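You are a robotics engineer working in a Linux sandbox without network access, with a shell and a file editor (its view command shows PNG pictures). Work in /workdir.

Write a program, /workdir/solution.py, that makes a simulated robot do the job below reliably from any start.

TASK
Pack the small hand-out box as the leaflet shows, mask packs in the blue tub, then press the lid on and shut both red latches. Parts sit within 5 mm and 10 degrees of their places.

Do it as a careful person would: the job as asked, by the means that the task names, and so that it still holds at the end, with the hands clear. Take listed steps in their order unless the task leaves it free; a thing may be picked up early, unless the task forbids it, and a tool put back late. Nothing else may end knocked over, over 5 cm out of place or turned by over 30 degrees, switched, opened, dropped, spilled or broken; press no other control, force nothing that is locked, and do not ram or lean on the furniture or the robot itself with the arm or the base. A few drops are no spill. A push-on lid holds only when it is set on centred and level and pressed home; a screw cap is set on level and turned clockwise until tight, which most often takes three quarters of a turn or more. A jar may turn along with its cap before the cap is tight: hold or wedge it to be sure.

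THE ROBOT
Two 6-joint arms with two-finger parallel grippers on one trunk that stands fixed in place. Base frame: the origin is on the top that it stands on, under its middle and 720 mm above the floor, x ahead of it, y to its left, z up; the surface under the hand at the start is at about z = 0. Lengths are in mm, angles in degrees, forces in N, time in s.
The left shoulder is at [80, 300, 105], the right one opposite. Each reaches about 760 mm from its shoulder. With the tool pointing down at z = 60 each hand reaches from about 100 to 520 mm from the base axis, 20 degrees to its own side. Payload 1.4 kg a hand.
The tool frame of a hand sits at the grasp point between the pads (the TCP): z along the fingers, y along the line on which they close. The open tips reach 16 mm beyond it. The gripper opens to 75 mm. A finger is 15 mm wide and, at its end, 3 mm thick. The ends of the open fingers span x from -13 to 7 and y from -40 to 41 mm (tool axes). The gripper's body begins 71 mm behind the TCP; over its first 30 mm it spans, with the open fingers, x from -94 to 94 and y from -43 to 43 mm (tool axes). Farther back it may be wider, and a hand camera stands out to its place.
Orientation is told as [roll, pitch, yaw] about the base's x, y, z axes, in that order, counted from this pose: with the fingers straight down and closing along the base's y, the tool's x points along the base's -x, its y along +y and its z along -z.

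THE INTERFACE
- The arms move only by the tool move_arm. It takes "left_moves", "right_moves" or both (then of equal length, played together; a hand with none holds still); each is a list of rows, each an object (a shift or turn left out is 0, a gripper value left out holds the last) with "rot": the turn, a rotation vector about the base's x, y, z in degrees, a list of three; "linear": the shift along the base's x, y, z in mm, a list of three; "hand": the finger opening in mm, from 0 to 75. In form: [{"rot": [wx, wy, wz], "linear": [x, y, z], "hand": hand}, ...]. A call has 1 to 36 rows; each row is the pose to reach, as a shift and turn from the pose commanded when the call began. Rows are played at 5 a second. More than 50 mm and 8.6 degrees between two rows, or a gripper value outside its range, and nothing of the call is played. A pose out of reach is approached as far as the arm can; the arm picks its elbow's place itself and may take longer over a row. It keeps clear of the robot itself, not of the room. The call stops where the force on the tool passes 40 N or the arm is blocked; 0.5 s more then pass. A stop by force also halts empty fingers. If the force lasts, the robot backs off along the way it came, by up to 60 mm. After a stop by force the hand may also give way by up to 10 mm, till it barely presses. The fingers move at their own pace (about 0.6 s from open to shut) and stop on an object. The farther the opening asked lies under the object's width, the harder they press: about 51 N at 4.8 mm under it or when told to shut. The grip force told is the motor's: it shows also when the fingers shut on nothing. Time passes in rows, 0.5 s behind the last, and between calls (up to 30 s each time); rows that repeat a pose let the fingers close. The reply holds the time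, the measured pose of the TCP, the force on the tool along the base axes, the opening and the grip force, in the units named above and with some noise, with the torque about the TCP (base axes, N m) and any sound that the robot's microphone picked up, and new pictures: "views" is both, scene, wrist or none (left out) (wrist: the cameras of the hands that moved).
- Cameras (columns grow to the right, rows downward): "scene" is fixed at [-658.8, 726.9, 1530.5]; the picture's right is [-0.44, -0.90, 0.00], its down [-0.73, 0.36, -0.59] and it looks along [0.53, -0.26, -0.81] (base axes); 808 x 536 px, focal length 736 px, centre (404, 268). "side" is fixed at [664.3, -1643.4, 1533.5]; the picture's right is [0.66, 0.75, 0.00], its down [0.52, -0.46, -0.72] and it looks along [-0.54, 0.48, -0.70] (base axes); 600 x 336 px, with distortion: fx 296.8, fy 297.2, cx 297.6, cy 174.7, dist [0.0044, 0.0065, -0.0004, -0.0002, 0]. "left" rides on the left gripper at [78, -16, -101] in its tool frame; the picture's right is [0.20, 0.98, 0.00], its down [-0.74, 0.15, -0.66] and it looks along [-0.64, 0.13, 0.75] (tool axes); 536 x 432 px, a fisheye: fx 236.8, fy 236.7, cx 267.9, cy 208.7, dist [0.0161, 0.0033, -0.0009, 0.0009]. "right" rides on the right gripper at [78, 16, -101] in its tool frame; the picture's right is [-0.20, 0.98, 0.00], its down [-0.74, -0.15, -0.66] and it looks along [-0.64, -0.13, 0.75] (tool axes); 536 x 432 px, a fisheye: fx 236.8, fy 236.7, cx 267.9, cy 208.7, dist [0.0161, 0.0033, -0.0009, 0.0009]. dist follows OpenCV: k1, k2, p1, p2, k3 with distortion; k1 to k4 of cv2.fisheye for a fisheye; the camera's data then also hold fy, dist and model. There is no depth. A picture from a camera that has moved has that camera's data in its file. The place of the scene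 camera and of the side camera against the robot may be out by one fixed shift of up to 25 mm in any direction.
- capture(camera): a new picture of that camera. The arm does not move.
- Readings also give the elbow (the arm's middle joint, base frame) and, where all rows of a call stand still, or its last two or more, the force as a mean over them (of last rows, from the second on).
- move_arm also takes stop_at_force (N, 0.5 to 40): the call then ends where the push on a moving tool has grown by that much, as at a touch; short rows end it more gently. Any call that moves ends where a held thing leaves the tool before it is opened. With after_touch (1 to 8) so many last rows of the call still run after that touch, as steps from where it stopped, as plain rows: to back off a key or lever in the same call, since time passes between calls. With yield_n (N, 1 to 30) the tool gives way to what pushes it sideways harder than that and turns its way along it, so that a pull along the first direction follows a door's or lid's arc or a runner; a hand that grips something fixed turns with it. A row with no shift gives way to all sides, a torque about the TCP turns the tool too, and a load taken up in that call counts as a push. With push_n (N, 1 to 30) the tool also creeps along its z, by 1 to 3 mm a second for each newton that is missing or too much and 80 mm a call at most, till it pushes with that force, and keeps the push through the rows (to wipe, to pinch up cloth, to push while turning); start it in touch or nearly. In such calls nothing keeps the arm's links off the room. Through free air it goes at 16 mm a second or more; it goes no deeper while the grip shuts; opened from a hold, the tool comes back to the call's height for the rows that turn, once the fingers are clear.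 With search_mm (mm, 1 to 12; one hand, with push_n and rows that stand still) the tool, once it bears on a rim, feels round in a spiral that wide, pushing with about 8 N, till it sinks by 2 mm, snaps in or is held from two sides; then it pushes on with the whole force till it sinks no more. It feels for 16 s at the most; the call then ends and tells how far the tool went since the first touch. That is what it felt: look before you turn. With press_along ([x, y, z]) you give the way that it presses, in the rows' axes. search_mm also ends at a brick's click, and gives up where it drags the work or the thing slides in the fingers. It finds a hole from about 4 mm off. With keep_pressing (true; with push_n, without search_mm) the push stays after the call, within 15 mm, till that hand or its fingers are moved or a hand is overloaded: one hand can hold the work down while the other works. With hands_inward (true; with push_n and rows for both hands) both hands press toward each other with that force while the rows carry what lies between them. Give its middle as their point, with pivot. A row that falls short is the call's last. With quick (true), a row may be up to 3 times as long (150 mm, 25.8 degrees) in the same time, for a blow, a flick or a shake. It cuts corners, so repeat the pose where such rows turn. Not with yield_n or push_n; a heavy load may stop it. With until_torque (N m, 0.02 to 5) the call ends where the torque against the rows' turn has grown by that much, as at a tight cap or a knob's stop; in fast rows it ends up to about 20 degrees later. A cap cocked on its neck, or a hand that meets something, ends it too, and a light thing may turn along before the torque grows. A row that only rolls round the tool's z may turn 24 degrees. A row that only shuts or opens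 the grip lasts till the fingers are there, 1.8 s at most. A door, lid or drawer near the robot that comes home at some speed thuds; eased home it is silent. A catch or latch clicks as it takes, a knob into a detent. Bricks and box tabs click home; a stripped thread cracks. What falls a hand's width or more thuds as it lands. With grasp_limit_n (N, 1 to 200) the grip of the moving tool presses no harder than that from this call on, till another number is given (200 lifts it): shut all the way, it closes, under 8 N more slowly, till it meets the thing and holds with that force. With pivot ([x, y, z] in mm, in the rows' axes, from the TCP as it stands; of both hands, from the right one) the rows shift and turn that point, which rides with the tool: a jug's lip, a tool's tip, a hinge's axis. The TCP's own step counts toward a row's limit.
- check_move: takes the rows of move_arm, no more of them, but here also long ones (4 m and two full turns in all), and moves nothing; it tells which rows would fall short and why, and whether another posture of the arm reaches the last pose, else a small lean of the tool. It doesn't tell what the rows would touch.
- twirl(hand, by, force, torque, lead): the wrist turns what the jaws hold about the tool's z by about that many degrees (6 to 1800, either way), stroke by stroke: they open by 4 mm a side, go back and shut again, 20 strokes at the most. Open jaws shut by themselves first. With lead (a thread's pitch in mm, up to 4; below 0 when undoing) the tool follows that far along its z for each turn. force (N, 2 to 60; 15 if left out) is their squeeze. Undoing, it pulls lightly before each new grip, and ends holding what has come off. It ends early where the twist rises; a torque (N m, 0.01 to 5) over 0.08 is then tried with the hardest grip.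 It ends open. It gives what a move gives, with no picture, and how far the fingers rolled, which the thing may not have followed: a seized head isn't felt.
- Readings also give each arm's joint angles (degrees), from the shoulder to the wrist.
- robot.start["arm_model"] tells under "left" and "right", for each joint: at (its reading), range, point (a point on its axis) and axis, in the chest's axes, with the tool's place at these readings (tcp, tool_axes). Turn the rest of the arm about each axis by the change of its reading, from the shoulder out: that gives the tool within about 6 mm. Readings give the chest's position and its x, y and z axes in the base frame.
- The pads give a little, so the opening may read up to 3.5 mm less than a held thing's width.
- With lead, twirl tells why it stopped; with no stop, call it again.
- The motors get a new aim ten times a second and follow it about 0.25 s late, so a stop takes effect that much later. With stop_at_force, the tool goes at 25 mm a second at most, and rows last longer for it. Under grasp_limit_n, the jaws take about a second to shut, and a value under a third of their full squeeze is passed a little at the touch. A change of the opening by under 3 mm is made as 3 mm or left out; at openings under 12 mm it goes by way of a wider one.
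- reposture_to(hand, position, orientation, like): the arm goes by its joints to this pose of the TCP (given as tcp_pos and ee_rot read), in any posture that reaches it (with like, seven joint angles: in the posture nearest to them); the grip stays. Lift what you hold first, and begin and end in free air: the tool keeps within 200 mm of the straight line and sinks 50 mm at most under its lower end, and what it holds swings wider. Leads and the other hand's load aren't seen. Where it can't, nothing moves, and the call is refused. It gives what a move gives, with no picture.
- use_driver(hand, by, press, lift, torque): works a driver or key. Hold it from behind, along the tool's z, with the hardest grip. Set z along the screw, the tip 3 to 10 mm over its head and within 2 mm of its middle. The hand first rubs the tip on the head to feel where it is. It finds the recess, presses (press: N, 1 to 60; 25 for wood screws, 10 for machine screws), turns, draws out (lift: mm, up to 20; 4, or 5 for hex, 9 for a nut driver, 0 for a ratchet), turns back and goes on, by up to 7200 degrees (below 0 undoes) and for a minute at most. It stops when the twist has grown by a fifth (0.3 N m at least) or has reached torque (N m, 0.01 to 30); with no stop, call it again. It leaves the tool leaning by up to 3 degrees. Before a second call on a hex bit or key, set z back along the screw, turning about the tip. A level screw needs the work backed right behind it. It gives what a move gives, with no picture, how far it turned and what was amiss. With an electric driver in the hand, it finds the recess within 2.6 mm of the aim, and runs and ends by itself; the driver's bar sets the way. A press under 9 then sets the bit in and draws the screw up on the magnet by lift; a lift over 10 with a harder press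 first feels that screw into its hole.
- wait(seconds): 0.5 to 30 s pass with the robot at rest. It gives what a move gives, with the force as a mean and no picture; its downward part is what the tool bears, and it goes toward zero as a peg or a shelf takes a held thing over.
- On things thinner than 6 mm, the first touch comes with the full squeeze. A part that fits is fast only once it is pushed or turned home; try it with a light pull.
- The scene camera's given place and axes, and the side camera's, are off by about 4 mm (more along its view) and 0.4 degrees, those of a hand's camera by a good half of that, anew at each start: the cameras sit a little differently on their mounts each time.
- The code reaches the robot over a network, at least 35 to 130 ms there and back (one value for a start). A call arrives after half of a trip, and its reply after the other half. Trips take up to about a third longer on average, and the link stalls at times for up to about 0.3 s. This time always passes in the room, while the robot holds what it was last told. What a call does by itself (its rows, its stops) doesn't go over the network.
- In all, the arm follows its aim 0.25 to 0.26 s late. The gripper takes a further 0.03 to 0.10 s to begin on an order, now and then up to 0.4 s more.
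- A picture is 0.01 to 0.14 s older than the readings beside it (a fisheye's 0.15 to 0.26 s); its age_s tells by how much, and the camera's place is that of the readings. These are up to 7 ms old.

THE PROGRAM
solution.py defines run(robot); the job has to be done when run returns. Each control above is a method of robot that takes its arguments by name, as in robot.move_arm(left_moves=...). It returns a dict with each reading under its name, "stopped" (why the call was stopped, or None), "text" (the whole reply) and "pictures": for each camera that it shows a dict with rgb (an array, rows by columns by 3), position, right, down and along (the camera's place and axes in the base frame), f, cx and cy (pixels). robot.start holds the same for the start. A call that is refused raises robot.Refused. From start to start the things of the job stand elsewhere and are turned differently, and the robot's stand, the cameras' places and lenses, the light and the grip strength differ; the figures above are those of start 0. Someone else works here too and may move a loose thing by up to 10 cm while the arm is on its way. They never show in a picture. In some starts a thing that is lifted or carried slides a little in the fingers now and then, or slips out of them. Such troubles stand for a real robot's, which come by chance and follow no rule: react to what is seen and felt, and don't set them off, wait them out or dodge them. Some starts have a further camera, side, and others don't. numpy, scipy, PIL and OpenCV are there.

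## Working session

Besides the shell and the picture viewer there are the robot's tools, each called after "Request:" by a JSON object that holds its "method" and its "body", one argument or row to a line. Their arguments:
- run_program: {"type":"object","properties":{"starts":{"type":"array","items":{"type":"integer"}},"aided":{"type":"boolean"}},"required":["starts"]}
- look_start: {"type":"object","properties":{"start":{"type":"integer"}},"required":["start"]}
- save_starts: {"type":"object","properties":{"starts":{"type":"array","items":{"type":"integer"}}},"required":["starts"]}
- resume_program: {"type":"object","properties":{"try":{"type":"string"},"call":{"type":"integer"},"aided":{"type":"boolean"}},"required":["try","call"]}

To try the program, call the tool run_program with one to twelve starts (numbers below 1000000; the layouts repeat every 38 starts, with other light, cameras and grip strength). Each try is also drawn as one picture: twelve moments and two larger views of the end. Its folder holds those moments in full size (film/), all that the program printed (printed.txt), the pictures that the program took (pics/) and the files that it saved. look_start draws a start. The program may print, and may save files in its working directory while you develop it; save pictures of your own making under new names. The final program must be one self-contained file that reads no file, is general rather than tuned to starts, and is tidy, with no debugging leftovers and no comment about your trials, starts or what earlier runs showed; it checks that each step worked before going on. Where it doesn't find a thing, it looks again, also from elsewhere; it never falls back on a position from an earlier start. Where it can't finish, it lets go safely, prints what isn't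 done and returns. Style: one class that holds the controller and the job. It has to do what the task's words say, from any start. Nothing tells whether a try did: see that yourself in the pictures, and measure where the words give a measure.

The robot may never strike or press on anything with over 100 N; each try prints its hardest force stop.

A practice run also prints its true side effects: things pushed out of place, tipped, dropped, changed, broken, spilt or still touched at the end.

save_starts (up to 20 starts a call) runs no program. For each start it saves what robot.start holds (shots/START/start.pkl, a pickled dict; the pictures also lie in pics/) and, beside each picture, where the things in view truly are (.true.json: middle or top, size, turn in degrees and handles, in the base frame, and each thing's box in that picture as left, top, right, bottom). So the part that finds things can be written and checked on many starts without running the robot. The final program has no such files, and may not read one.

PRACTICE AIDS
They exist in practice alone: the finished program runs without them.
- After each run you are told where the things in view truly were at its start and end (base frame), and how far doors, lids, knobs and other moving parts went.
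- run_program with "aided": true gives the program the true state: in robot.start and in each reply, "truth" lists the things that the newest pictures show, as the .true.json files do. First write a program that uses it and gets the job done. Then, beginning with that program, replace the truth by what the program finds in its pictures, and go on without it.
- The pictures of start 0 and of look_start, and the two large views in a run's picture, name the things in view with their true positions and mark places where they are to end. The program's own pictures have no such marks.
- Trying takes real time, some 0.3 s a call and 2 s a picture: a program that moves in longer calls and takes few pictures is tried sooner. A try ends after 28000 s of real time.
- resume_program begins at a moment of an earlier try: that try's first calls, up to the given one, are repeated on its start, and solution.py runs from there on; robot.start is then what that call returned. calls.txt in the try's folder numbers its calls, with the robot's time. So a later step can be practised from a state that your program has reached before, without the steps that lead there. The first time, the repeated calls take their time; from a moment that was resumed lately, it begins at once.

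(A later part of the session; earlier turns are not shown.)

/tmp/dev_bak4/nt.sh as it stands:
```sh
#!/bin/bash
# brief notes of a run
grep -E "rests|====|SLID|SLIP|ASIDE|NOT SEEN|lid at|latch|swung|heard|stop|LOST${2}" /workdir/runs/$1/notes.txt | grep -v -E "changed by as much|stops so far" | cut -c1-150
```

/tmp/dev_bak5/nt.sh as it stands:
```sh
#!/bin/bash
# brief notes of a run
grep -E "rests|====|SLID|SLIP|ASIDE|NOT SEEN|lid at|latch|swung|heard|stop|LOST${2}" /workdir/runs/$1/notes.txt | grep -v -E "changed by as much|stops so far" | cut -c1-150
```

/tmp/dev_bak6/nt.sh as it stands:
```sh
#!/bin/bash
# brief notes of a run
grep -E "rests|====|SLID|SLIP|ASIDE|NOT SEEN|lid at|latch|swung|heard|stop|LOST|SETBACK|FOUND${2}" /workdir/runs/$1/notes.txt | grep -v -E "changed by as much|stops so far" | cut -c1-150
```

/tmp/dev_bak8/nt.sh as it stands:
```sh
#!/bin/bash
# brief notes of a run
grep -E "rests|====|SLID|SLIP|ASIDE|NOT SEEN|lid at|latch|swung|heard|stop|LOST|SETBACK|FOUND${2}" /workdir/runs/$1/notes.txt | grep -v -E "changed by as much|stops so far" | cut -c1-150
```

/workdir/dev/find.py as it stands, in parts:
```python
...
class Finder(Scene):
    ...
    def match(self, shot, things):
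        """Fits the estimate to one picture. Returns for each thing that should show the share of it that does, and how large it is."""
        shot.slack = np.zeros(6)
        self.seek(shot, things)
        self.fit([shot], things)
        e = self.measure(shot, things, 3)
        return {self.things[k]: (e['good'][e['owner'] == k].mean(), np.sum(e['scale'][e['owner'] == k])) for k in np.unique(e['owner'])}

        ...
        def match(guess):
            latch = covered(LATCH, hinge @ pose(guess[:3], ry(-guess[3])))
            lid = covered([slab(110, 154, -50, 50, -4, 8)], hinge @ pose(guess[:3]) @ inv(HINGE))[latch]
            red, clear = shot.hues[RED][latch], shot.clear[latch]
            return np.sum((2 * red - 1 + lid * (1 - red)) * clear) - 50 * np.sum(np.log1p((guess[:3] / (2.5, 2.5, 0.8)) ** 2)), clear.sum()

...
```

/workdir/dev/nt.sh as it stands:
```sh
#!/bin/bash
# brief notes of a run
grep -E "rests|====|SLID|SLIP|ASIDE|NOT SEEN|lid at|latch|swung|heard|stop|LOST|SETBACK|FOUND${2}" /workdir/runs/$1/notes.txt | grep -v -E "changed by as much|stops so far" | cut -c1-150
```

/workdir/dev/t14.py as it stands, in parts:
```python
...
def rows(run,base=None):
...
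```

```bash
cd /workdir/dev; for s in 114 119; do echo == $s; ./nt.sh 035_start$s | grep -v -E "rests.*True" | cut -c1-140 | tail -45; done; grep -l -E "SETBACK|stop " /workdir/runs/035*/notes.txt
```

```text
== 114
213 646 ==== bottle left 1.7 lean 0 at [ 0.  0. 58.] [435.1 102. ] -> [103.2 -34.    4. ] 
227 690 ==== bottle left 1.8 lean 0 at [ 0.  0. 58.] [413.5  37.4] -> [103.2 -68.    4. ] 
239 725 ==== bottle left 3.8 lean 0 at [ 0.  0. 58.] [565.7 136.9] -> [103.2   0.    4. ] 
251 760 ==== bottle right 3.5 lean 0 at [ 0.  0. 58.] [ 433.7 -326.9] -> [130. -15.   0.] 
264 798 rests [ -40.  -324.5   -3.8] 0.3 False ([20], 0.82, 40)
264 798 ==== bottle left 2.1 lean 0 at [ 0.  0. 58.] [130.  -15.1] -> [103.2  34.    4. ] 
278 842 ==== bottle right 7.2 lean 0 at [ 0.  0. 58.] [ 508.4 -296.2] -> [170. -95.   0.] 
291 880 rests [   0.2 -401.7   -3.7] 0.7 False ([22], 0.84, 41)
291 880 ==== bottle left 5.8 lean 0 at [ 0.  0. 58.] [169.1 -95.6] -> [103.2  68.    4. ] 
310 944    in hand [14.8 -0.  -0.5 -0.1 12.2  0. ] 18.2 SLID
314 954    in hand [-4.5 -0.   1.6  0.  -2.8 -0. ] 18.6 SLID
315 957    in hand [-19.3   0.2  -7.    0.  -21.8   0. ] 18.6 SLID
316 963    in hand [-28.4  -0.2 -42.2  -0.  -51.1   0. ] 18.6 SLID
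320 973    in hand [17.6 -0.  40.6  0.  45.4  0. ] 18.6 SLID
320 973 SETBACK a bottle would not go in
325 992 NOT SEEN ([-7], 0.2, 23)
330 FOUND bottle [146.2 434.2  12. ] [1.0, -0.0, 0.0] 175 []
330 1019 ==== pick bottle left 3.1 lean 0 at [ 0.  0. 19.] [-1.  0. -0.] [146.2 434.2  12. ]
336 1044 ==== pass 3.8 [ 0.  0. 58.] 0.0 [410.6 -52.9 155.2] [ 0.4 -0.5  0.8]
354 1097 rests [  50.6 -406.5   -3.4] 0.8 False ([20], 0.91, 39)
354 1097 ==== bottle left 4.0 lean 0 at [ 0.  0. 58.] [370.3 -95.3] -> [103.2  68.    4. ] 
369 1145    in hand [-23.3  -0.1 -12.4  -0.  -26.7  -0. ] 18.2 SLID
369 1145 SETBACK a bottle would not go in
375 1167 NOT SEEN ([-11], 0.05, 26)
380 FOUND bottle [186.  461.9  33. ] [0.0, 0.0, 1.0] 45 []
380 1194 ==== bottle left 3.2 lean 0 at [ 0.  0. 58.] [186.  461.9] -> [103.2  68.    4. ] 
393 1234 ==== lid left 4.1 lean 0 at [ 0.  0. 31.] [605.  603.5] -> [ 0.   0.  70.2] 
404 1272    lid at 0 [-1.  -1.   2.1 -0.3  0.5  0.3]
407 TEXT ['heard: snap']
410 1282 ==== latch left [249.2 370.6]
412 1290 latch -14.0 [-1.5 -1.5 -0. ] 1.0
418 1305    swung 36.0 [-1.9 -1.4  2. ] [-0.2  5.   1.5]
420 1310 latch 53.5 [ 0.5 -1.5  0. ] 0.8
420 1310 ==== latch right [242.3  32.2]
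422 1319 latch -12.5 [-5.   2.   0.2] 1.0
428 1333    swung 38.6 [ 3.3  2.3 -4.4] [ 1.8 -0.8 -2.7]
430 1339 latch 79.0 [ 0.5 -0.5  0. ] 0.9
436 TEXT ['heard: click']
438 1355 latch 88.5 [ 0. -1.  0.] 1.0
438 1355 ==== latch left [251.5 369.1]
440 1363 latch 60.5 [ 0.5 -0.5  0. ] 1.0
446 1377    swung 36.0 [ 2.2 -1.1 -2.2] [0.5 4.5 0.9]
448 1382 latch 79.0 [ 0.  -1.5  0. ] 0.9
454 TEXT ['heard: click']
456 1398 latch 89.5 [ 0. -1.  0.] 0.9
== 119
19 67 ==== tub right 6.8 lean 0 at [54. 36. 37.] [559.7 -67.6] -> [-79.   0.   4.] 
34 125 ==== mask left 1.6 lean 0 at [ 0.  0. 47.] [222.5 187.2] -> [ 0. 34.  3.] 
47 166 ==== mask left 2.0 lean 0 at [ 0.  0. 47.] [387.7 218.3] -> [ 0. 68.  3.] 
59 200 ==== mask left 2.0 lean 0 at [ 0.  0. 47.] [428.7 134.5] -> [-0.  0.  3.] 
72 237 ==== mask left 2.8 lean 0 at [ 0.  0. 47.] [436.6 392.7] -> [ -0. -34.   3.] 
87 279 ==== mask right 6.0 lean -12 at [ 0.  0. 47.] [178.2 310.6] -> [  0. -68.   3.] 
100 322 ==== wipes right 1.4 lean 0 at [ 0.  0. 47.] [ 345.2 -293.7] -> [ 33.3 -34.    4. ] 
132 413    in hand [-15.1  -1.4  -4.1   1.1 -17.4  -0.5] 20.5 SLID
132 413 SETBACK a wipes would not go in
139 431 rests [  34.3 -110.5   -3.7] 18.7 False ([54], 0.94, 102)
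139 431 ==== wipes right 1.5 lean 0 at [ 0.  0. 47.] [ 222.8 -455.2] -> [ 33.3 -34.    4. ] 
162 500 ==== wipes right 2.2 lean 0 at [ 0.  0. 47.] [ 250.3 -650.8] -> [33.3  0.   4. ] 
177 542 ==== wipes right 2.2 lean 0 at [ 0.  0. 47.] [ 431.4 -300.9] -> [33.3 34.   4. ] 
200 607 ==== wipes right 2.5 lean 0 at [ 0.  0. 47.] [ 483.4 -447.5] -> [ 33.3 -68.    4. ] 
214 646 ==== wipes right 4.6 lean 0 at [-17.   0.  47.] [ 327.1 -235.2] -> [33.3 68.   4. ] 
229 685 rests [-3.6 -1.3 11.2] 13.9 False ([-12, -20, 4], 0.58, 45)
229 685 ==== wipes left 2.8 lean 0 at [ 0.  0. 47.] [268.   7.] -> [33.3 68.   4. ] 
245 727 ==== bottle right 1.6 lean 0 at [ 0.  0. 58.] [ 352.8 -423.2] -> [103.2 -34.    4. ] 
258 764 ==== bottle right 1.8 lean 0 at [ 0.  0. 58.] [ 236.5 -309.1] -> [103.2   0.    4. ] 
271 799 ==== bottle right 1.8 lean 0 at [ 0.  0. 58.] [ 425.  -509.1] -> [103.2  34.    4. ] 
283 833 ==== bottle right 1.9 lean 0 at [ 0.  0. 58.] [ 513.3 -299.5] -> [103.2  68.    4. ] 
296 867 ==== bottle right 2.3 lean 0 at [ 0.  0. 58.] [ 458.  -619.4] -> [103.2 -68.    4. ] 
308 902 ==== lid left 5.8 lean 24 at [ 0.  0. 31.] [635.7 306.1] -> [555.7 306.1   2.7] drag
319 933 ==== lid left 4.8 lean 0 at [ 0.  0. 31.] [557.3 307.4] -> [ 0.   0.  70.2] 
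330 971    lid at 0 [ 0.2  1.4  1.6 -0.  -0.3  0.1]
333 TEXT ['heard: snap']
336 980 ==== room right 7.0 [ 25. -30.   0.  -0.  -0.  60.]
346 1010 ==== latch right [ 221.3 -251.5]
348 1018 latch -4.5 [-0.5  0.   0. ] 0.9
354 1033    swung 42.0 [ 0.7  1.2 -0.3] [-2.  -2.3  0.4]
356 1042 latch 78.5 [-0.5 -0.   0. ] 1.0
361 TEXT ['heard: click']
363 1055 latch 88.0 [ 0.5 -2.   0. ] 1.0
363 1055 ==== latch left [326.8  64.1]
365 1064 latch -14.0 [-5. -0.  0.] 1.0
371 1078    swung 39.9 [ 1.8 -0.  -4.3] [ 5.4  1.  -5.2]
373 1084 latch 79.0 [-0.5 -0.5  0. ] 0.9
379 TEXT ['heard: click']
381 1099 latch 88.0 [ 0.5 -0.   0. ] 1.0
381 1099 ==== room left 2.2 [-26.7  34.8   0.8  -0.2   0.3 -61. ]
/workdir/runs/035_start114/notes.txt
/workdir/runs/035_start115/notes.txt
/workdir/runs/035_start116/notes.txt
/workdir/runs/035_start117/notes.txt
/workdir/runs/035_start118/notes.txt
/workdir/runs/035_start119/notes.txt
/workdir/runs/035_start120/notes.txt
/workdir/runs/035_start121/notes.txt
```

View /workdir/runs/035_start114/film.png

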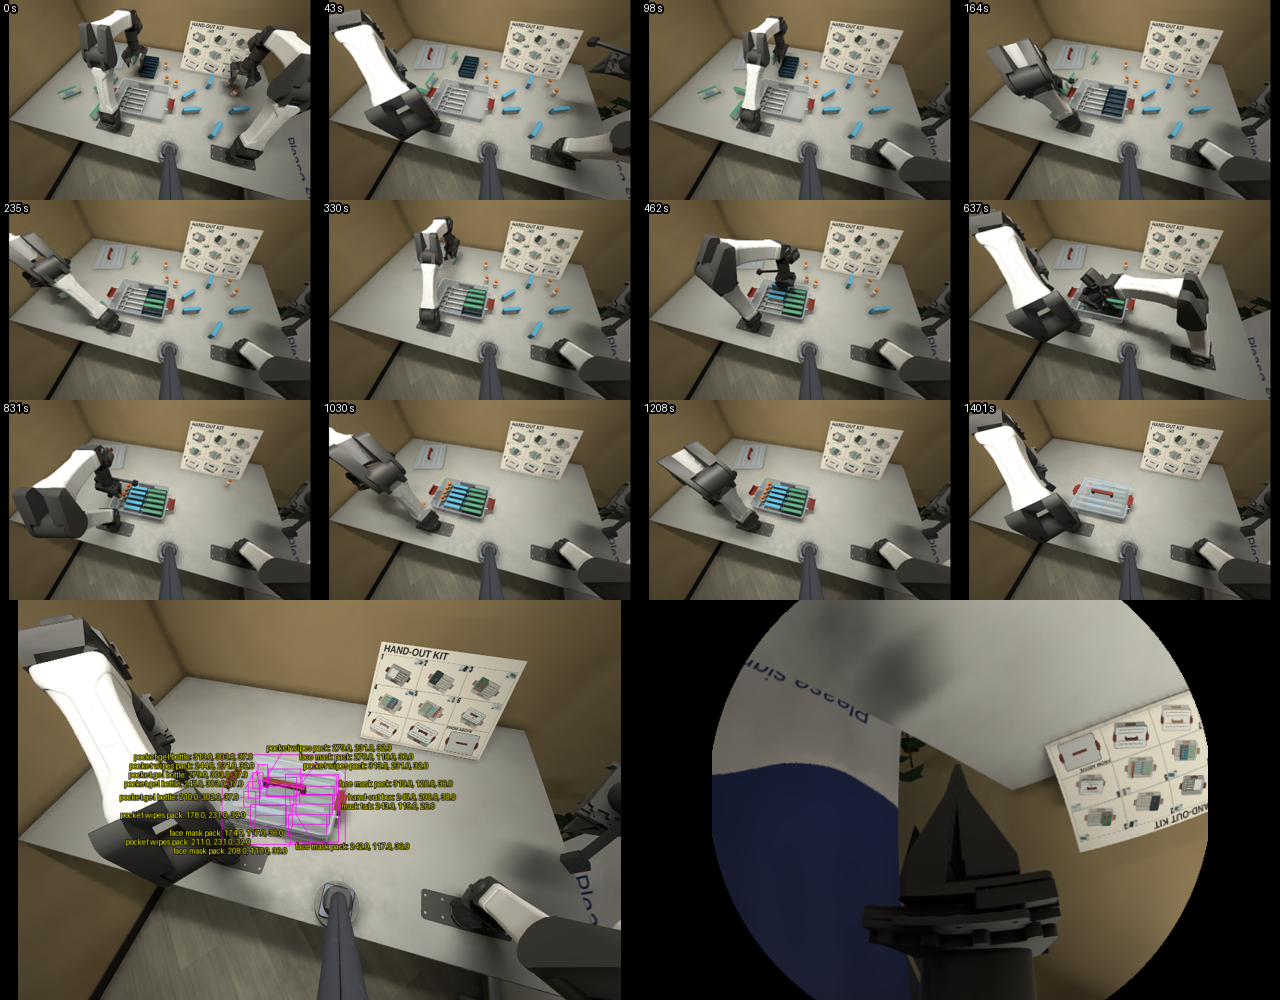

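```bash
cd /workdir/runs/035_start114; awk '$1>=291 && $1<=326 || $1>=354 && $1<=393' notes.txt | grep -v "stops so far" | cut -c1-190
```

```text
291 880 look [-0.  -0.   0.1 -0.  -0.   0. ]  
291 880 rests [   0.2 -401.7   -3.7] 0.7 False ([22], 0.84, 41)
291 880 ==== bottle left 5.8 lean 0 at [ 0.  0. 58.] [169.1 -95.6] -> [103.2  68.    4. ] 
293 890 look [-0.  -0.1 -0.1  0.  -0.  -0. ] tu0.44/17 
294 893 look [ 0.1 -0.  -0.1 -0.   0.  -0. ]  
294 893    over [ 1.4 -1.6 -1.7  1.6 -0.2  0.8]
295 895    line [-1.2  0.7 -2.2  0.2 -0.1 -0. ]
296 898    at [ 0.  -0.6  2.7 -0.1 -0.1 -0.1]
297 899    at [-0.6 -0.1  0.8 -0.1 -0.1 -0.2]
298 901 grip 18.6 24.6
298 901    slant 0 0
299 907 look [-0. -0. -0.  0. -0. -0.] bo0.71/172 tu0.44/26 
299 907    in hand [ 0.3  0.   3.3  0.  -0.1 -0. ] 18.2 
300 911 look [ 0.2 -0.1 -0.1  0.   0.1 -0.1] bo0.74/171 tu0.60/33 wi0.58/33 wi0.47/49 
300 911    in hand [-0.1  0.1  0.2 -0.  -0.1 -0. ] 18.2 
300 911    over [-1.  -0.1 43.3  0.3 -4.3 -0.9]
301 914    line [-4.2 -0.5  2.7 -0.2  1.4 -0.1]
302 917    line [-1.2 -0.3  0.2 -0.2  0.4 -0.2]
303 918    line [ 4.6  0.2 -1.6 -0.1 -1.1  0. ]
304 920    line [ 3.3 -0.1 -1.2  0.1 -1.1  0. ]
305 923    down 14.0 [-3.   0.9 15.2  0.4  0.6 -0.2]
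306 925 stop stopped in row 6 (left hand): the force on the tool changed by as much as was asked;  [-5.6  1.1 13.9  0.6  1.7 -0.3] [0.5, 0.9, 2.0]
306 925    down -4 [-7.5  1.8 10.   0.6  1.7 -0.3]
307 926 stop stopped in row 4 (left hand): the force on the tool changed by as much as was asked;  [-6.9  1.6 13.7  0.5  1.8  0.1] [1.1, -1.4, -0.9]
307 926    down -4 [-8.9  2.2  9.8  0.5  1.8  0.1]
308 932 look [-0.6  0.2  0.3 -0.1 -0.2  0.1] bo0.69/170 tu0.29/23 
308 932    in hand [-0.3  0.1 -0.2 -0.  -0.1 -0. ] 18.2 
308 932    slant 0 0
309 938 look [-0.1 -0.  -0.  -0.  -0.1  0. ] bo0.68/191 tu0.32/22 wi0.60/32 
309 938    in hand [-0.4  0.1 -0.2 -0.  -0.3 -0. ] 18.2 
310 944 look [ 0.  -0.2 -0.1  0.  -0.  -0. ] bo0.73/157 wi0.47/50 
310 944    in hand [14.8 -0.  -0.5 -0.1 12.2  0. ] 18.2 SLID
310 944    over [-14.3   2.8  44.7   1.2   8.5  -0.6]
311 947    line [ 0.7 -0.1 -1.5  0.2  0.   0.2]
312 949 stop stopped in row 5 (left hand): the force on the tool changed by as much as was asked;  [-3.   1.1 14.5  0.4  0.9  0.2] [-1.9, 0.6, -0.8]
312 949    down 14.0 [-4.   1.5 28.5  0.4  0.9  0.2]
313 950 stop stopped in row 4 (left hand): the force on the tool changed by as much as was asked;  [-3.6  0.8 14.3  0.3  0.9  0.3] [1.4, 0.0, -0.8]
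313 950    down 14.0 [-4.6  1.1 28.3  0.3  0.9  0.3]
314 954 look [-0.  0.  0. -0. -0.  0.] bo0.70/191 tu0.32/25 wi0.58/31 
314 954    in hand [-4.5 -0.   1.6  0.  -2.8 -0. ] 18.6 SLID
314 954    slant 0 0
315 957 look [-0.   0.  -0.1 -0.  -0.   0. ] bo0.70/188 tu0.35/24 wi0.58/31 bo*0.97/21 
315 957    in hand [-19.3   0.2  -7.    0.  -21.8   0. ] 18.6 SLID
316 963 look [ 0.1 -0.1  0.1  0.   0.  -0. ] bo0.70/164 wi0.51/53 bo*0.75/21 
316 963    in hand [-28.4  -0.2 -42.2  -0.  -51.1   0. ] 18.6 SLID
316 963    over [ 61.5  -0.6  72.1   0.2 -67.8  -1.1]
317 966 stop stopped in row 10 (left hand): the force on the tool changed by as much as was asked; [ -7.5   0.9  62.4   0.2 -26.8  -0.9] [1.3, -0.7, -1.4]
317 966    line [ -5.2   1.    4.7   0.4 -60.4  -1.2]
318 968 stop stopped in row 5 (left hand): the force on the tool changed by as much as was asked;  [ -8.8   1.9  96.6   0.2 -40.   -1.3] [2.4, 0.1, -0.2]
318 968    down 14.0 [ 50.6   2.   56.5   0.4 -57.6  -1.2]
319 969 stop stopped in row 4 (left hand): the force on the tool changed by as much as was asked;  [-10.5   2.3  94.7   0.3 -38.1  -1.4] [-1.0, -0.5, -1.4]
319 969    down 14.0 [ 47.5   2.4  53.1   0.5 -55.7  -1.3]
320 973 look [-0.  -0.   0.1  0.  -0.  -0. ] bo0.74/187 wi0.58/34 bo*1.00/14 
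320 973    in hand [17.6 -0.  40.6  0.  45.4  0. ] 18.6 SLID
320 973 SETBACK a bottle would not go in
323 989    down -4 [-0.2 -0.2 -2.2 -0.3 -0.   0.6]
325 992 look [-0.   0.   0.1 -0.  -0.  -0. ] bo0.79/179 wi0.57/29 bo0.60/30 
325 992 NOT SEEN ([-7], 0.2, 23)
326 997 look [-0.1  0.   0.2 -0.  -0.1  0. ] bo0.89/171 li0.70/189 bo0.46/24 
354 1097 look [ 0.  -0.1 -0.1  0.   0.   0.1]  
354 1097 rests [  50.6 -406.5   -3.4] 0.8 False ([20], 0.91, 39)
354 1097 ==== bottle left 4.0 lean 0 at [ 0.  0. 58.] [370.3 -95.3] -> [103.2  68.    4. ] 
356 1107 look [-0.   0.1 -0.1  0.  -0.  -0. ]  
357 1109 look [-0.   0.  -0.1 -0.  -0.   0. ]  
357 1109    over [ 0.1  0.1 -0.4  0.3 -0.1 -1.1]
358 1111    line [ 1.  -0.1 -0.3 -0.1 -0.1 -0.2]
359 1114    at [-0.1 -0.4  0.7  0.   0.1 -0.1]
360 1116 grip 18.2 23.8
360 1116    slant 0 0
361 1123 look [-0.1 -0.   0.1 -0.  -0.  -0. ] bo0.69/148 li0.63/170 
361 1123    in hand [ 0.2 -0.1  2.8  0.  -0.1  0. ] 18.2 
362 1127 look [ 0.1 -0.   0.   0.   0.  -0. ] bo0.81/162 
362 1127    in hand [-0.4  0.  -2.   0.  -0.2 -0. ] 18.2 
362 1127    over [ 4.5  3.1 45.7  0.6 -1.4 -0.4]
363 1130    line [ 2.1  0.9 -0.7  0.5 -0.4 -0.5]
364 1132    line [ 1.6  0.5  0.8  0.6 -0.3 -0.7]
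365 1134    line [ 0.9  1.2  1.   0.3 -0.1  0.1]
366 1136    line [ 0.7  0.4 -0.   0.2  0.  -0. ]
367 1137 stop stopped in row 4 (left hand): the force on the tool changed by as much as was asked;  [ 0.3  2.6 12.1  1.   0.2 -0.2] [-1.2, 1.1, -1.8]
367 1137    down 14.0 [ 0.   3.6 26.2  0.9  0.2 -0.2]
368 1139 stop stopped in row 6 (left hand): the force on the tool changed by as much as was asked;  [-1.4  6.9 10.5  2.3  0.3 -0.7] [-0.5, 1.1, -1.8]
368 1139    down 14.0 [-1.8  9.5 24.7  2.3  0.3 -0.6]
369 1145 look [-0.1 -0.1  0.   0.  -0.  -0. ] bo0.75/163 tu0.31/16 li0.64/169 bo*1.00/16 
369 1145    in hand [-23.3  -0.1 -12.4  -0.  -26.7  -0. ] 18.2 SLID
369 1145 SETBACK a bottle would not go in
373 1164    down -4 [ 5.4 -2.   2.4 -0.4 -1.9  0.8]
375 1167 look [ 0.  -0.1  0.   0.  -0.   0. ] bo0.70/146 wi0.57/24 wi0.43/28 
375 1167 NOT SEEN ([-11], 0.05, 26)
376 1172 look [-0.1  0.   0.1 -0.1 -0.   0. ] bo0.89/168 li0.70/188 wi0.22/25 bo0.55/28 
377 1176 look [ 0.  0.  0. -0.  0.  0.] bo0.88/150 li0.77/199 wi0.44/32 wi0.51/29 
377 1176 spot bottle [(0.53, 0.75, 420), (0.37, 0.0, 37), (0.36, 0.0, 38), (0.3, 0.11, 134)] [189.2 463.1  34.2]
378 1183 look [-0.1 -0.2 -0.   0.  -0.   0.1] bo0.71/137 wi0.55/33 wi0.32/19 
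379 1190 look [-0.   0.   0.1  0.  -0.   0. ]  
380 1194 look [ 0.  0. -0. -0. -0. -0.] li0.67/192 
380 1194 spot close bottle 3 [(0.64, 0.81, 1861), (0.49, 0.0, -2), (0.48, 0.02, 100), (0.46, 0.02, 102)]
380 FOUND bottle [186.  461.9  33. ] [0.0, 0.0, 1.0] 45 []
380 1194 ==== bottle left 3.2 lean 0 at [ 0.  0. 58.] [186.  461.9] -> [103.2  68.    4. ] 
381 1200 look [ 0.   0.1 -0.1 -0.1  0.  -0. ] bo0.84/134 wi0.47/18 wi0.26/32 
382 1203 look [ 0.   0.1  0.  -0.1 -0.  -0. ] bo0.87/125 wi0.19/29 
382 1203    over [ 0.6 -0.5 -0.3  0.2 -0.3 -0.8]
383 1205    line [ 0.2  0.1  1.5  0.2 -0.3 -0.3]
384 1208    at [-0.2 -0.5 -1.4 -0.4 -0.   0.3]
385 1209 grip 18.6 24.5
385 1209    slant 0 0
387 1219 look [-0.1  0.   0.1 -0.  -0.  -0. ] bo0.65/146 li0.64/170 
387 1219    in hand [ 0.7 -0.   2.5 -0.   0.2  0. ] 18.6 
388 1223 look [-0.  -0.1 -0.   0.  -0.   0. ] bo0.74/162 
388 1223    in hand [ 0.1 -0.  -1.7 -0.   0.1  0. ] 18.6 
388 1223    over [ 3.3  0.2 42.   0.9 -0.8 -0.3]
389 1226    line [ 0.6 -0.3 -0.6  0.2 -0.1 -0.2]
390 1228    down 14.0 [-0.   0.8 15.4 -0.1  0.2  0.2]
391 1231 stop stopped in row 8 (left hand): the force on the tool changed by as much as was asked;  [ 0.3  1.1  4.7  0.1  0.1 -0.2] [-0.5, 0.4, 0.9]
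391 1231    down -4 [ 0.2  1.2  0.7  0.1  0.1 -0.2]
393 1234 look [ 0.  -0.   0.2 -0.  -0.  -0. ] bo0.81/206 wi0.34/46 
393 1234 rests [-0.7  0.8  0.1] 0.3 True ([10], 0.74, 28)
393 1234 ==== lid left 4.1 lean 0 at [ 0.  0. 31.] [605.  603.5] -> [ 0.   0.  70.2] 
```

```bash
cd /workdir/runs/035_start119; awk '$1>=100 && $1<=200' notes.txt | grep -v "stops so far" | grep -v -E " look | line " | cut -c1-170
```

```text
100 322 rests [-0.3 -0.4  0.2] 1.7 True ([26, -28, -35], 0.87, 46)
100 322 ==== wipes right 1.4 lean 0 at [ 0.  0. 47.] [ 345.2 -293.7] -> [ 33.3 -34.    4. ] 
102 331    over [ 1.6 -1.7  1.  -0.2 -0.3 -0.3]
104 336    at [-0.2 -0.1 -0.5 -0.   0.   0.2]
105 337 grip 20.5 31.8
105 337    slant -1.0 12
106 342    in hand [-0.2  0.   0.9  0.  -0.3  0. ] 20.5 
107 346    in hand [ 0.   0.1  0.7 -0.1  0.2 -0.1] 20.5 
107 346    over [ 0.9  2.6 39.3  0.3  0.1  0.4]
109 352    down 14.0 [-0.  -0.4 15.3  0.  -0.1  0.2]
110 354    leant [-2.7 -0.8 -1.7 -0.2  0.   0.4]
111 356    leant [ 1.5  1.   3.6  0.2 -2.1 -1.4]
112 358 stop stopped in row 4 (right hand): the force on the tool changed by as much as was asked; [-1.   0.6 21.6  0.3 -2.  -1.1] [-2.2, -2.6, -2.0]
112 358    down -4 [ 0.6  0.9 17.7  0.3 -2.  -1.1]
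113 359 stop stopped in row 5 (right hand): the force on the tool changed by as much as was asked; [-1.   0.2 20.6  0.3 -1.8 -1.3] [-1.9, -0.8, -0.1]
113 359    down -4 [ 0.4  0.5 16.7  0.3 -1.8 -1.3]
114 362    in hand [-2.5  0.  -0.2 -0.  -2.3  0. ] 20.5 
114 362    slant -1.0 12
115 366    in hand [-0.4  0.1  0.7 -0.2 -0.8 -0.1] 20.5 
116 371    in hand [ 0.2  0.1  0.5 -0.2  0.2 -0.1] 20.5 
116 371    over [-0.1  0.8 39.2  0.1  0.2  0.6]
118 377    down 14.0 [ 0.7 -0.5 15.2  0.1 -0.3 -0.4]
119 379    leant [-2.3 -0.5 -2.2 -0.2  0.1  0.2]
120 381    leant [-1.1  0.9  2.8  0.4 -1.4 -1. ]
121 383 stop stopped in row 4 (right hand): the force on the tool changed by as much as was asked; [-2.6  0.7 20.5  0.5 -1.1 -0.6] [-1.7, -2.5, -2.9]
121 383    down -4 [-1.8  1.2 16.6  0.6 -1.1 -0.6]
122 384 stop stopped in row 5 (right hand): the force on the tool changed by as much as was asked; [-3.1  0.5 19.5  0.5 -0.9 -0.6] [-2.2, -2.0, -1.8]
122 384    down -4 [-2.5  1.  15.6  0.5 -0.9 -0.6]
123 387    in hand [-3.2  0.   0.3 -0.  -3.3 -0.1] 20.5 
123 387    slant -1.0 12
124 391    in hand [-0.5  0.1 -0.  -0.1 -0.9 -0. ] 20.5 
125 396    in hand [ 0.1  0.1 -0.  -0.1 -0.   0. ] 20.5 
125 396    over [-0.1  1.7 40.4  0.3 -0.4  0.1]
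127 402    down 14.0 [-0.6  0.1 13.4 -0.1  0.1  0. ]
128 404    leant [-2.  -0.7 -1.1 -0.   0.1  0.2]
129 406    leant [ 0.5 -0.5  2.8  0.2 -2.2 -1.1]
130 408 stop stopped in row 5 (right hand): the force on the tool changed by as much as was asked; [-2.   1.2 18.3 -0.1 -1.  -0.2] [-1.5, -1.8, -1.5]
130 408    down -4 [-1.3  1.1 14.4 -0.1 -1.  -0.3]
131 410 stop stopped in row 5 (right hand): the force on the tool changed by as much as was asked; [-2.2  1.  17.5 -0.2 -0.8 -0.2] [-4.2, -3.2, -1.3]
131 410    down -4 [-1.7  0.8 13.6 -0.2 -0.8 -0.3]
132 413    in hand [-15.1  -1.4  -4.1   1.1 -17.4  -0.5] 20.5 SLID
132 413 SETBACK a wipes would not go in
135 424 stop stopped in row 11 (right hand): the force on the tool changed by as much as was asked [-0.6  0.9 14.7  0.4 -0.2  0. ] [-2.2, 0.4, -1.9]
135 424    down -4 [-0.6  1.3 10.7  0.4 -0.2  0.1]
136 426 stop stopped in row 4 (right hand): the force on the tool changed by as much as was asked; [ 0.2  1.  14.2  0.5 -0.4  0. ] [-3.6, 0.2, -2.1]
136 426    down -4 [ 0.4  1.5 10.2  0.5 -0.4  0.1]
137 427 stop stopped in row 5 (right hand): the force on the tool changed by as much as was asked; [ 0.9  1.9 13.   0.5 -0.2  0.2] [-3.5, -0.7, -0.9]
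137 427    down -4 [ 0.9  2.4  9.   0.5 -0.2  0.2]
139 431 rests [  34.3 -110.5   -3.7] 18.7 False ([54], 0.94, 102)
139 431 ==== wipes right 1.5 lean 0 at [ 0.  0. 47.] [ 222.8 -455.2] -> [ 33.3 -34.    4. ] 
141 441    over [ 1.2 -0.5  1.1 -0.  -0.3 -0.3]
143 446    at [-0.   0.  -0.2 -0.  -0.3 -0.4]
144 448 grip 20.5 32.3
144 448    slant -1.0 12
145 454    in hand [-0.2 -0.   0.6  0.  -0.2 -0.1] 20.5 
146 459    in hand [-0.2  0.  -0.7  0.  -0.3  0. ] 20.5 
146 459    over [ 1.6  0.6 40.  -0.1 -0.8 -0. ]
148 464    down 14.0 [ 0.1 -0.1 14.1 -0.1  0.2  0. ]
149 466    leant [-2.5 -0.3 -1.8 -0.1  0.1  0.7]
150 468 stop stopped in row 8 (right hand): the force on the tool changed by as much as was asked; [ 3.4  2.8  4.8  1.3 -2.6 -0.9] [2.5, 1.9, 4.2]
150 468    leant [-0.3  2.7  5.   1.3 -2.6 -0.9]
151 470 stop stopped in row 4 (right hand): the force on the tool changed by as much as was asked; [-2.3  1.8 23.6  1.3 -2.6 -0.8] [-2.5, -2.8, -0.9]
151 470    down -4 [-0.4  2.9 19.8  1.3 -2.6 -0.8]
152 471 stop stopped in row 4 (right hand): the force on the tool changed by as much as was asked; [-1.6  1.1 23.5  0.9 -1.9 -1. ] [-2.6, -1.1, -2.0]
152 471    down -4 [-0.3  1.8 19.6  0.9 -1.9 -1. ]
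153 474    in hand [-1.6 -0.   0.4  0.1 -1.8  0.1] 20.5 
153 474    slant -1.0 12
154 478    in hand [-0.3  0.1  0.7 -0.1 -0.5 -0.1] 20.5 
155 483    in hand [-0.1  0.   0.4 -0.1  0.1 -0.1] 20.5 
155 483    over [ 0.9  1.2 40.   0.2  0.   0.3]
157 489    down 14.0 [ 0.4 -0.1 15.1 -0.2 -0.2 -0.1]
158 491    leant [-1.2 -0.7 -0.6 -0.1 -0.5 -0.1]
159 493    leant [-3.3  0.1 -0.4  0.2 -0.9 -1.1]
160 496 stop stopped in row 9 (right hand): the force on the tool changed by as much as was asked; [-2.2 -1.9  4.4 -0.4  0.4 -0.1] [-0.5, -0.2, 1.6]
160 496    down -4 [-2.6 -2.2  0.4 -0.4  0.4 -0.1]
162 500 rests [-1.9 -0.6  0.2] 1.8 True ([15, -20, -19], 0.78, 38)
162 500 ==== wipes right 2.2 lean 0 at [ 0.  0. 47.] [ 250.3 -650.8] -> [33.3  0.   4. ] 
164 509    over [-0.5 -1.6 -2.2  0.3  0.5 -0.4]
166 514    at [ 1.1  0.5  2.7 -0.3 -0.5  0.2]
167 515    at [ 1.4 -0.3 -1.   0.  -0.2  0.3]
168 516 grip 20.5 32.0
168 516    slant -1.0 12
169 522    in hand [-0.2  0.1  0.9 -0.1 -0.3  0.1] 20.5 
170 527    in hand [-0.  -0.1  0.6  0.1 -0.1 -0.1] 20.5 
170 527    over [ 0.9 -0.  38.7  0.  -0.3  0.3]
172 532    down 14.0 [-0.1 -0.2 14.7  0.1 -0.2 -0.2]
173 534    leant [-1.   0.1 -1.7 -0.  -0.3 -0.1]
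174 536    leant [-2.5  1.1  0.7  0.3 -1.  -1.1]
175 538 stop stopped in row 9 (right hand): the force on the tool changed by as much as was asked; [-1.8 -1.9  3.7 -0.3  0.1 -0.1] [-0.3, 0.5, 2.4]
175 538    down -4 [-1.9 -2.1 -0.3 -0.2  0.1 -0.1]
177 542 rests [-1.5 -0.9  0.1] 1.2 True ([15, -27, -20], 0.8, 33)
177 542 ==== wipes right 2.2 lean 0 at [ 0.  0. 47.] [ 431.4 -300.9] -> [33.3 34.   4. ] 
179 551    over [ 2.   0.1  1.6 -0.2 -0.3 -0.8]
181 556    at [ 0.2  1.   0.2  0.3  0.1 -0.1]
182 557 grip 20.5 31.9
182 557    slant -1.0 12
183 563    in hand [-0.9  0.3 -0.  -0.  -0.3  0.2] 20.5 
184 567    in hand [ 0.1 -0.1  0.4  0.1  0.  -0.1] 20.5 
184 567    over [-0.  -0.4 38.2 -0.3  0.1 -0. ]
186 572    down 14.0 [ 0.6 -0.9 15.2  0.1 -0.3 -0.1]
187 574    leant [-2.7 -0.3 -1.4  0.2 -0.1  0. ]
188 576    leant [ 0.6  2.4  3.4  0.5 -2.2 -1. ]
189 577 stop stopped in row 3 (right hand): the force on the tool changed by as much as was asked; [-1.1  1.9 22.1  0.6 -2.2 -1. ] [-2.0, -1.6, -0.8]
189 577    down -4 [ 0.5  2.3 18.2  0.6 -2.1 -1. ]
190 578 stop stopped in row 4 (right hand): the force on the tool changed by as much as was asked; [-1.3  1.8 21.9  0.7 -2.  -1. ] [-0.5, -0.6, 0.5]
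190 578    down -4 [ 0.2  2.3 18.   0.7 -2.  -1. ]
191 582    in hand [-2.3 -0.2 -1.5  0.2 -1.6  0. ] 20.5 
191 582    slant -1.0 12
192 585    in hand [-0.2  0.   1.  -0.  -0.3 -0.1] 20.5 
193 591    in hand [ 0.3 -0.2 -0.4  0.2 -0.1 -0.1] 20.5 
193 591    over [ 0.4 -0.4 39.4 -0.  -0.4  0.1]
195 597    down 14.0 [ 0.9 -1.  14.8 -0.3 -0.1 -0.2]
196 599    leant [-2.1 -0.3 -2.3 -0.2 -0.1 -0.1]
197 601    leant [-3.7  1.3  1.7  0.8 -0.8 -1.1]
198 603 stop stopped in row 9 (right hand): the force on the tool changed by as much as was asked; [-3.1 -1.3  5.6 -0.3  0.1  0. ] [-0.7, -0.6, 0.7]
198 603    down -4 [-3.2 -1.6  1.6 -0.3  0.1  0. ]
200 607 rests [-2.4 -0.8  0.2] 1.2 True ([15, -22, -22], 0.75, 33)
200 607 ==== wipes right 2.5 lean 0 at [ 0.  0. 47.] [ 483.4 -447.5] -> [ 33.3 -68.    4. ] 
```

```bash
cd /workdir/dev; cat > t58.py <<'EOF'
import glob, re, sys, numpy as np
from collections import defaultdict
tot = defaultdict(list)
for f in sorted(sum([glob.glob('/workdir/runs/%s*/notes.txt' % r) for r in sys.argv[1:]], [])):
    cur = None; rows = []
    for l in open(f):
        m = re.match(r'(\d+) \d+ ==== (\w+) (\w+)', l)
        if m:
            cur = dict(kind=m.group(2), hand=m.group(3), n=0, call=m.group(1), downs=[], rest=None); rows.append(cur)
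        elif cur and '   slant' in l: cur['n'] += 1
        elif cur and '   down' in l:
            cur['downs'].append([float(x) for x in re.findall(r'-?\d+\.\d*', l.split('[')[1])])
        elif cur and ' rests ' in l:
            cur['rest'] = [float(x) for x in re.findall(r'-?\d+\.\d*', l.split('rests')[1].split(']')[0])], 'True' in l
    s = ''
    for r in rows:
        if r['n']:
            tot[r['kind']].append(r['n'] - 1 + (not (r['rest'] and r['rest'][1])))
            s += r['kind'][0] + r['hand'][0].upper() + (str(r['n']) if r['n'] > 1 else '') + ('' if r['rest'] and r['rest'][1] else '!') + ' '
    print(f.split('/')[3], s)
for k, v in tot.items(): print(k, len(v), 'with trouble', np.count_nonzero(v))
EOF
python3 t58.py 032 033 034 035
```

```text
032_start62 tL mL mL mL mL mL wR wR wR wR wR bR bR bR bR bR 
032_start63 tR mR mR mL mL mR wR wR wR wR wR bR bR bR bR bR 
032_start64 tL mL mL mL mL mL wR wR2 wR wR wR bR bR bR bR bR 
032_start65 tL mL mL mL mL mL wL wL wL wR wL bL bL bL bR bR 
032_start66 tL mL mL mL mL mL wR wR wR wR wR bR bL bL bL bR 
032_start67 tL2 mL mL mL mL mL wL wR wR2 wR wR bL bR bR bR bR 
032_start68 tL mL mL mL mL mL wR wR wR wR wR bL bR bR bR bL 
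033_start69 tL mL mL mL mL mL wR2 wR wR wR wR bL bL bR bL bR 
033_start70 tL mL mL mL mL 
033_start71 tL mL mL mL mL mL wL wR! wR wR wL! wL wL bL bR bR bR bL 
033_start72 tR mR mL mL mL mR wR wR wR wR wR bR bR bR bR bR 
033_start73 tL mL mL mL mL mL wL wR wR wR wL bL bL bR bR2 bR 
033_start74 tL mL mL mL mL mL wR wR wR wR wR bR bR bR bR bR 
033_start75 tR mL mL mL mL mL wR wR wR wR wR bR bR bR bR bR 
034_start70 tL mL mL mL mL mL wR wR wR wR wL bL bL bR bR bL 
034_start71 tL mL mL mL mL mL wL wR wR wL wL bL bR bR bR bL2 
035_start114 tL2 mL mL mL mL mL wL wL wL wR2! wL wR bL bL bL bL bL3! bL! bL 
035_start115 tL mL mL mL mL mL wL wR wR wR wL2 bR bR bR bR bR 
035_start116 tL mL mL mL mR mL! mR wR wR wR wR wR bR bR bR bR bR 
035_start117 tL mL mL mL mL mR wR wR wR wR! wL wL bR bR bR bR bR 
035_start118 tL mL mL mL mL mL wR wR wR wR wR bR bL bR bR bR 
035_start119 tR mL mL mL mL mR wR3! wR2 wR wR2 wR wR! wL bR bR bR bR bR 
035_start120 tL mL mL mL mL mL wL wR wR3 wR wR bR bR bR bR bL 
035_start121 tL mL mL mL mL mL wL wL wR wR! wL wL bL bL bR bR bR 
tub 24 with trouble 2
mask 120 with trouble 1
wipes 122 with trouble 14
bottle 117 with trouble 4
```

```bash
cd /workdir/runs; show(){ awk -v a=$2 -v b=$3 '$1>=a && $1<=b' $1/notes.txt | grep -v -E "stops so far| look | line |   over| stop " | cut -c1-130; echo; }; grep -n "False" 035_start11[46]/notes.txt 035_start121/notes.txt | cut -c1-120; show 035_start119 214 245
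```

```text
035_start114/notes.txt:240:180 549 rests [ 0.7  0.2 11.7] 13.0 False ([-8, -16, 7], 0.71, 33)
035_start114/notes.txt:360:264 798 rests [ -40.  -324.5   -3.8] 0.3 False ([20], 0.82, 40)
035_start114/notes.txt:398:291 880 rests [   0.2 -401.7   -3.7] 0.7 False ([22], 0.84, 41)
035_start114/notes.txt:492:354 1097 rests [  50.6 -406.5   -3.4] 0.8 False ([20], 0.91, 39)
035_start116/notes.txt:115:100 333 rests [-1.4 -9.2 17.1] 24.7 False ([-42, 7, -52], 0.51, 86)
035_start121/notes.txt:205:159 503 rests [-1.5  0.3 10.8] 13.9 False ([-7, 38, -26], 0.98, 60)
214 646 rests [-1.7 -0.3 -0.1] 1.3 True ([10, -21, -18], 0.59, 48)
214 646 ==== wipes right 4.6 lean 0 at [-17.   0.  47.] [ 327.1 -235.2] -> [33.3 68.   4. ] 
218 658    at [ 0.8 -0.1  1.6  0.1 -0.3  0.3]
219 660 grip 20.5 32.9
219 660    slant -1.0 12
220 664    in hand [ 0.1 -0.2  0.2  0.1 -0.  -0.1] 20.5 
221 669    in hand [ 0.2 -0.3 -1.6  0.1 -0.   0.1] 20.5 
223 674    down 14.0 [ 1.  -0.  15.5  0.2 -0.4 -0.1]
224 676    leant [-2.9  0.1 -2.   0.1 -0.1 -0.1]
225 678    leant [-1.  -0.2  4.7  0.5 -1.7 -0.9]
226 680    down -4 [-10.1  -2.2   7.2  -0.2   1.8  -0.5]
227 682    down -4 [-10.9  -1.5   7.3   0.1   1.8  -0.4]
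229 685 rests [-3.6 -1.3 11.2] 13.9 False ([-12, -20, 4], 0.58, 45)
229 685 ==== wipes left 2.8 lean 0 at [ 0.  0. 47.] [268.   7.] -> [33.3 68.   4. ] 
235 704    at [-1.3  2.   1.1  1.   0.4  0. ]
236 705 grip 20.5 31.9
236 705    slant -1.0 12
237 708    in hand [1.1 0.2 0.2 0.1 0.5 0.2] 20.5 
238 712    in hand [-0.1  0.   0.2 -0.  -0.1  0. ] 20.5 
240 717    down 14.0 [ 0.1 -0.4 16.5 -0.4 -0.2  0.1]
241 719    leant [-1.9 -0.3 -1.5  0.3 -0.2 -1. ]
242 721    leant [-3.1 -2.7 -0.2 -0.3 -1.   1.1]
243 724    down -4 [-2.9  1.2 -1.   0.4  0.6 -0.1]
245 727 rests [-1.5 -0.5  0.1] 1.6 True ([8, -15, -15], 0.57, 46)
245 727 ==== bottle right 1.6 lean 0 at [ 0.  0. 58.] [ 352.8 -423.2] -> [103.2 -34.    4. ] 
```

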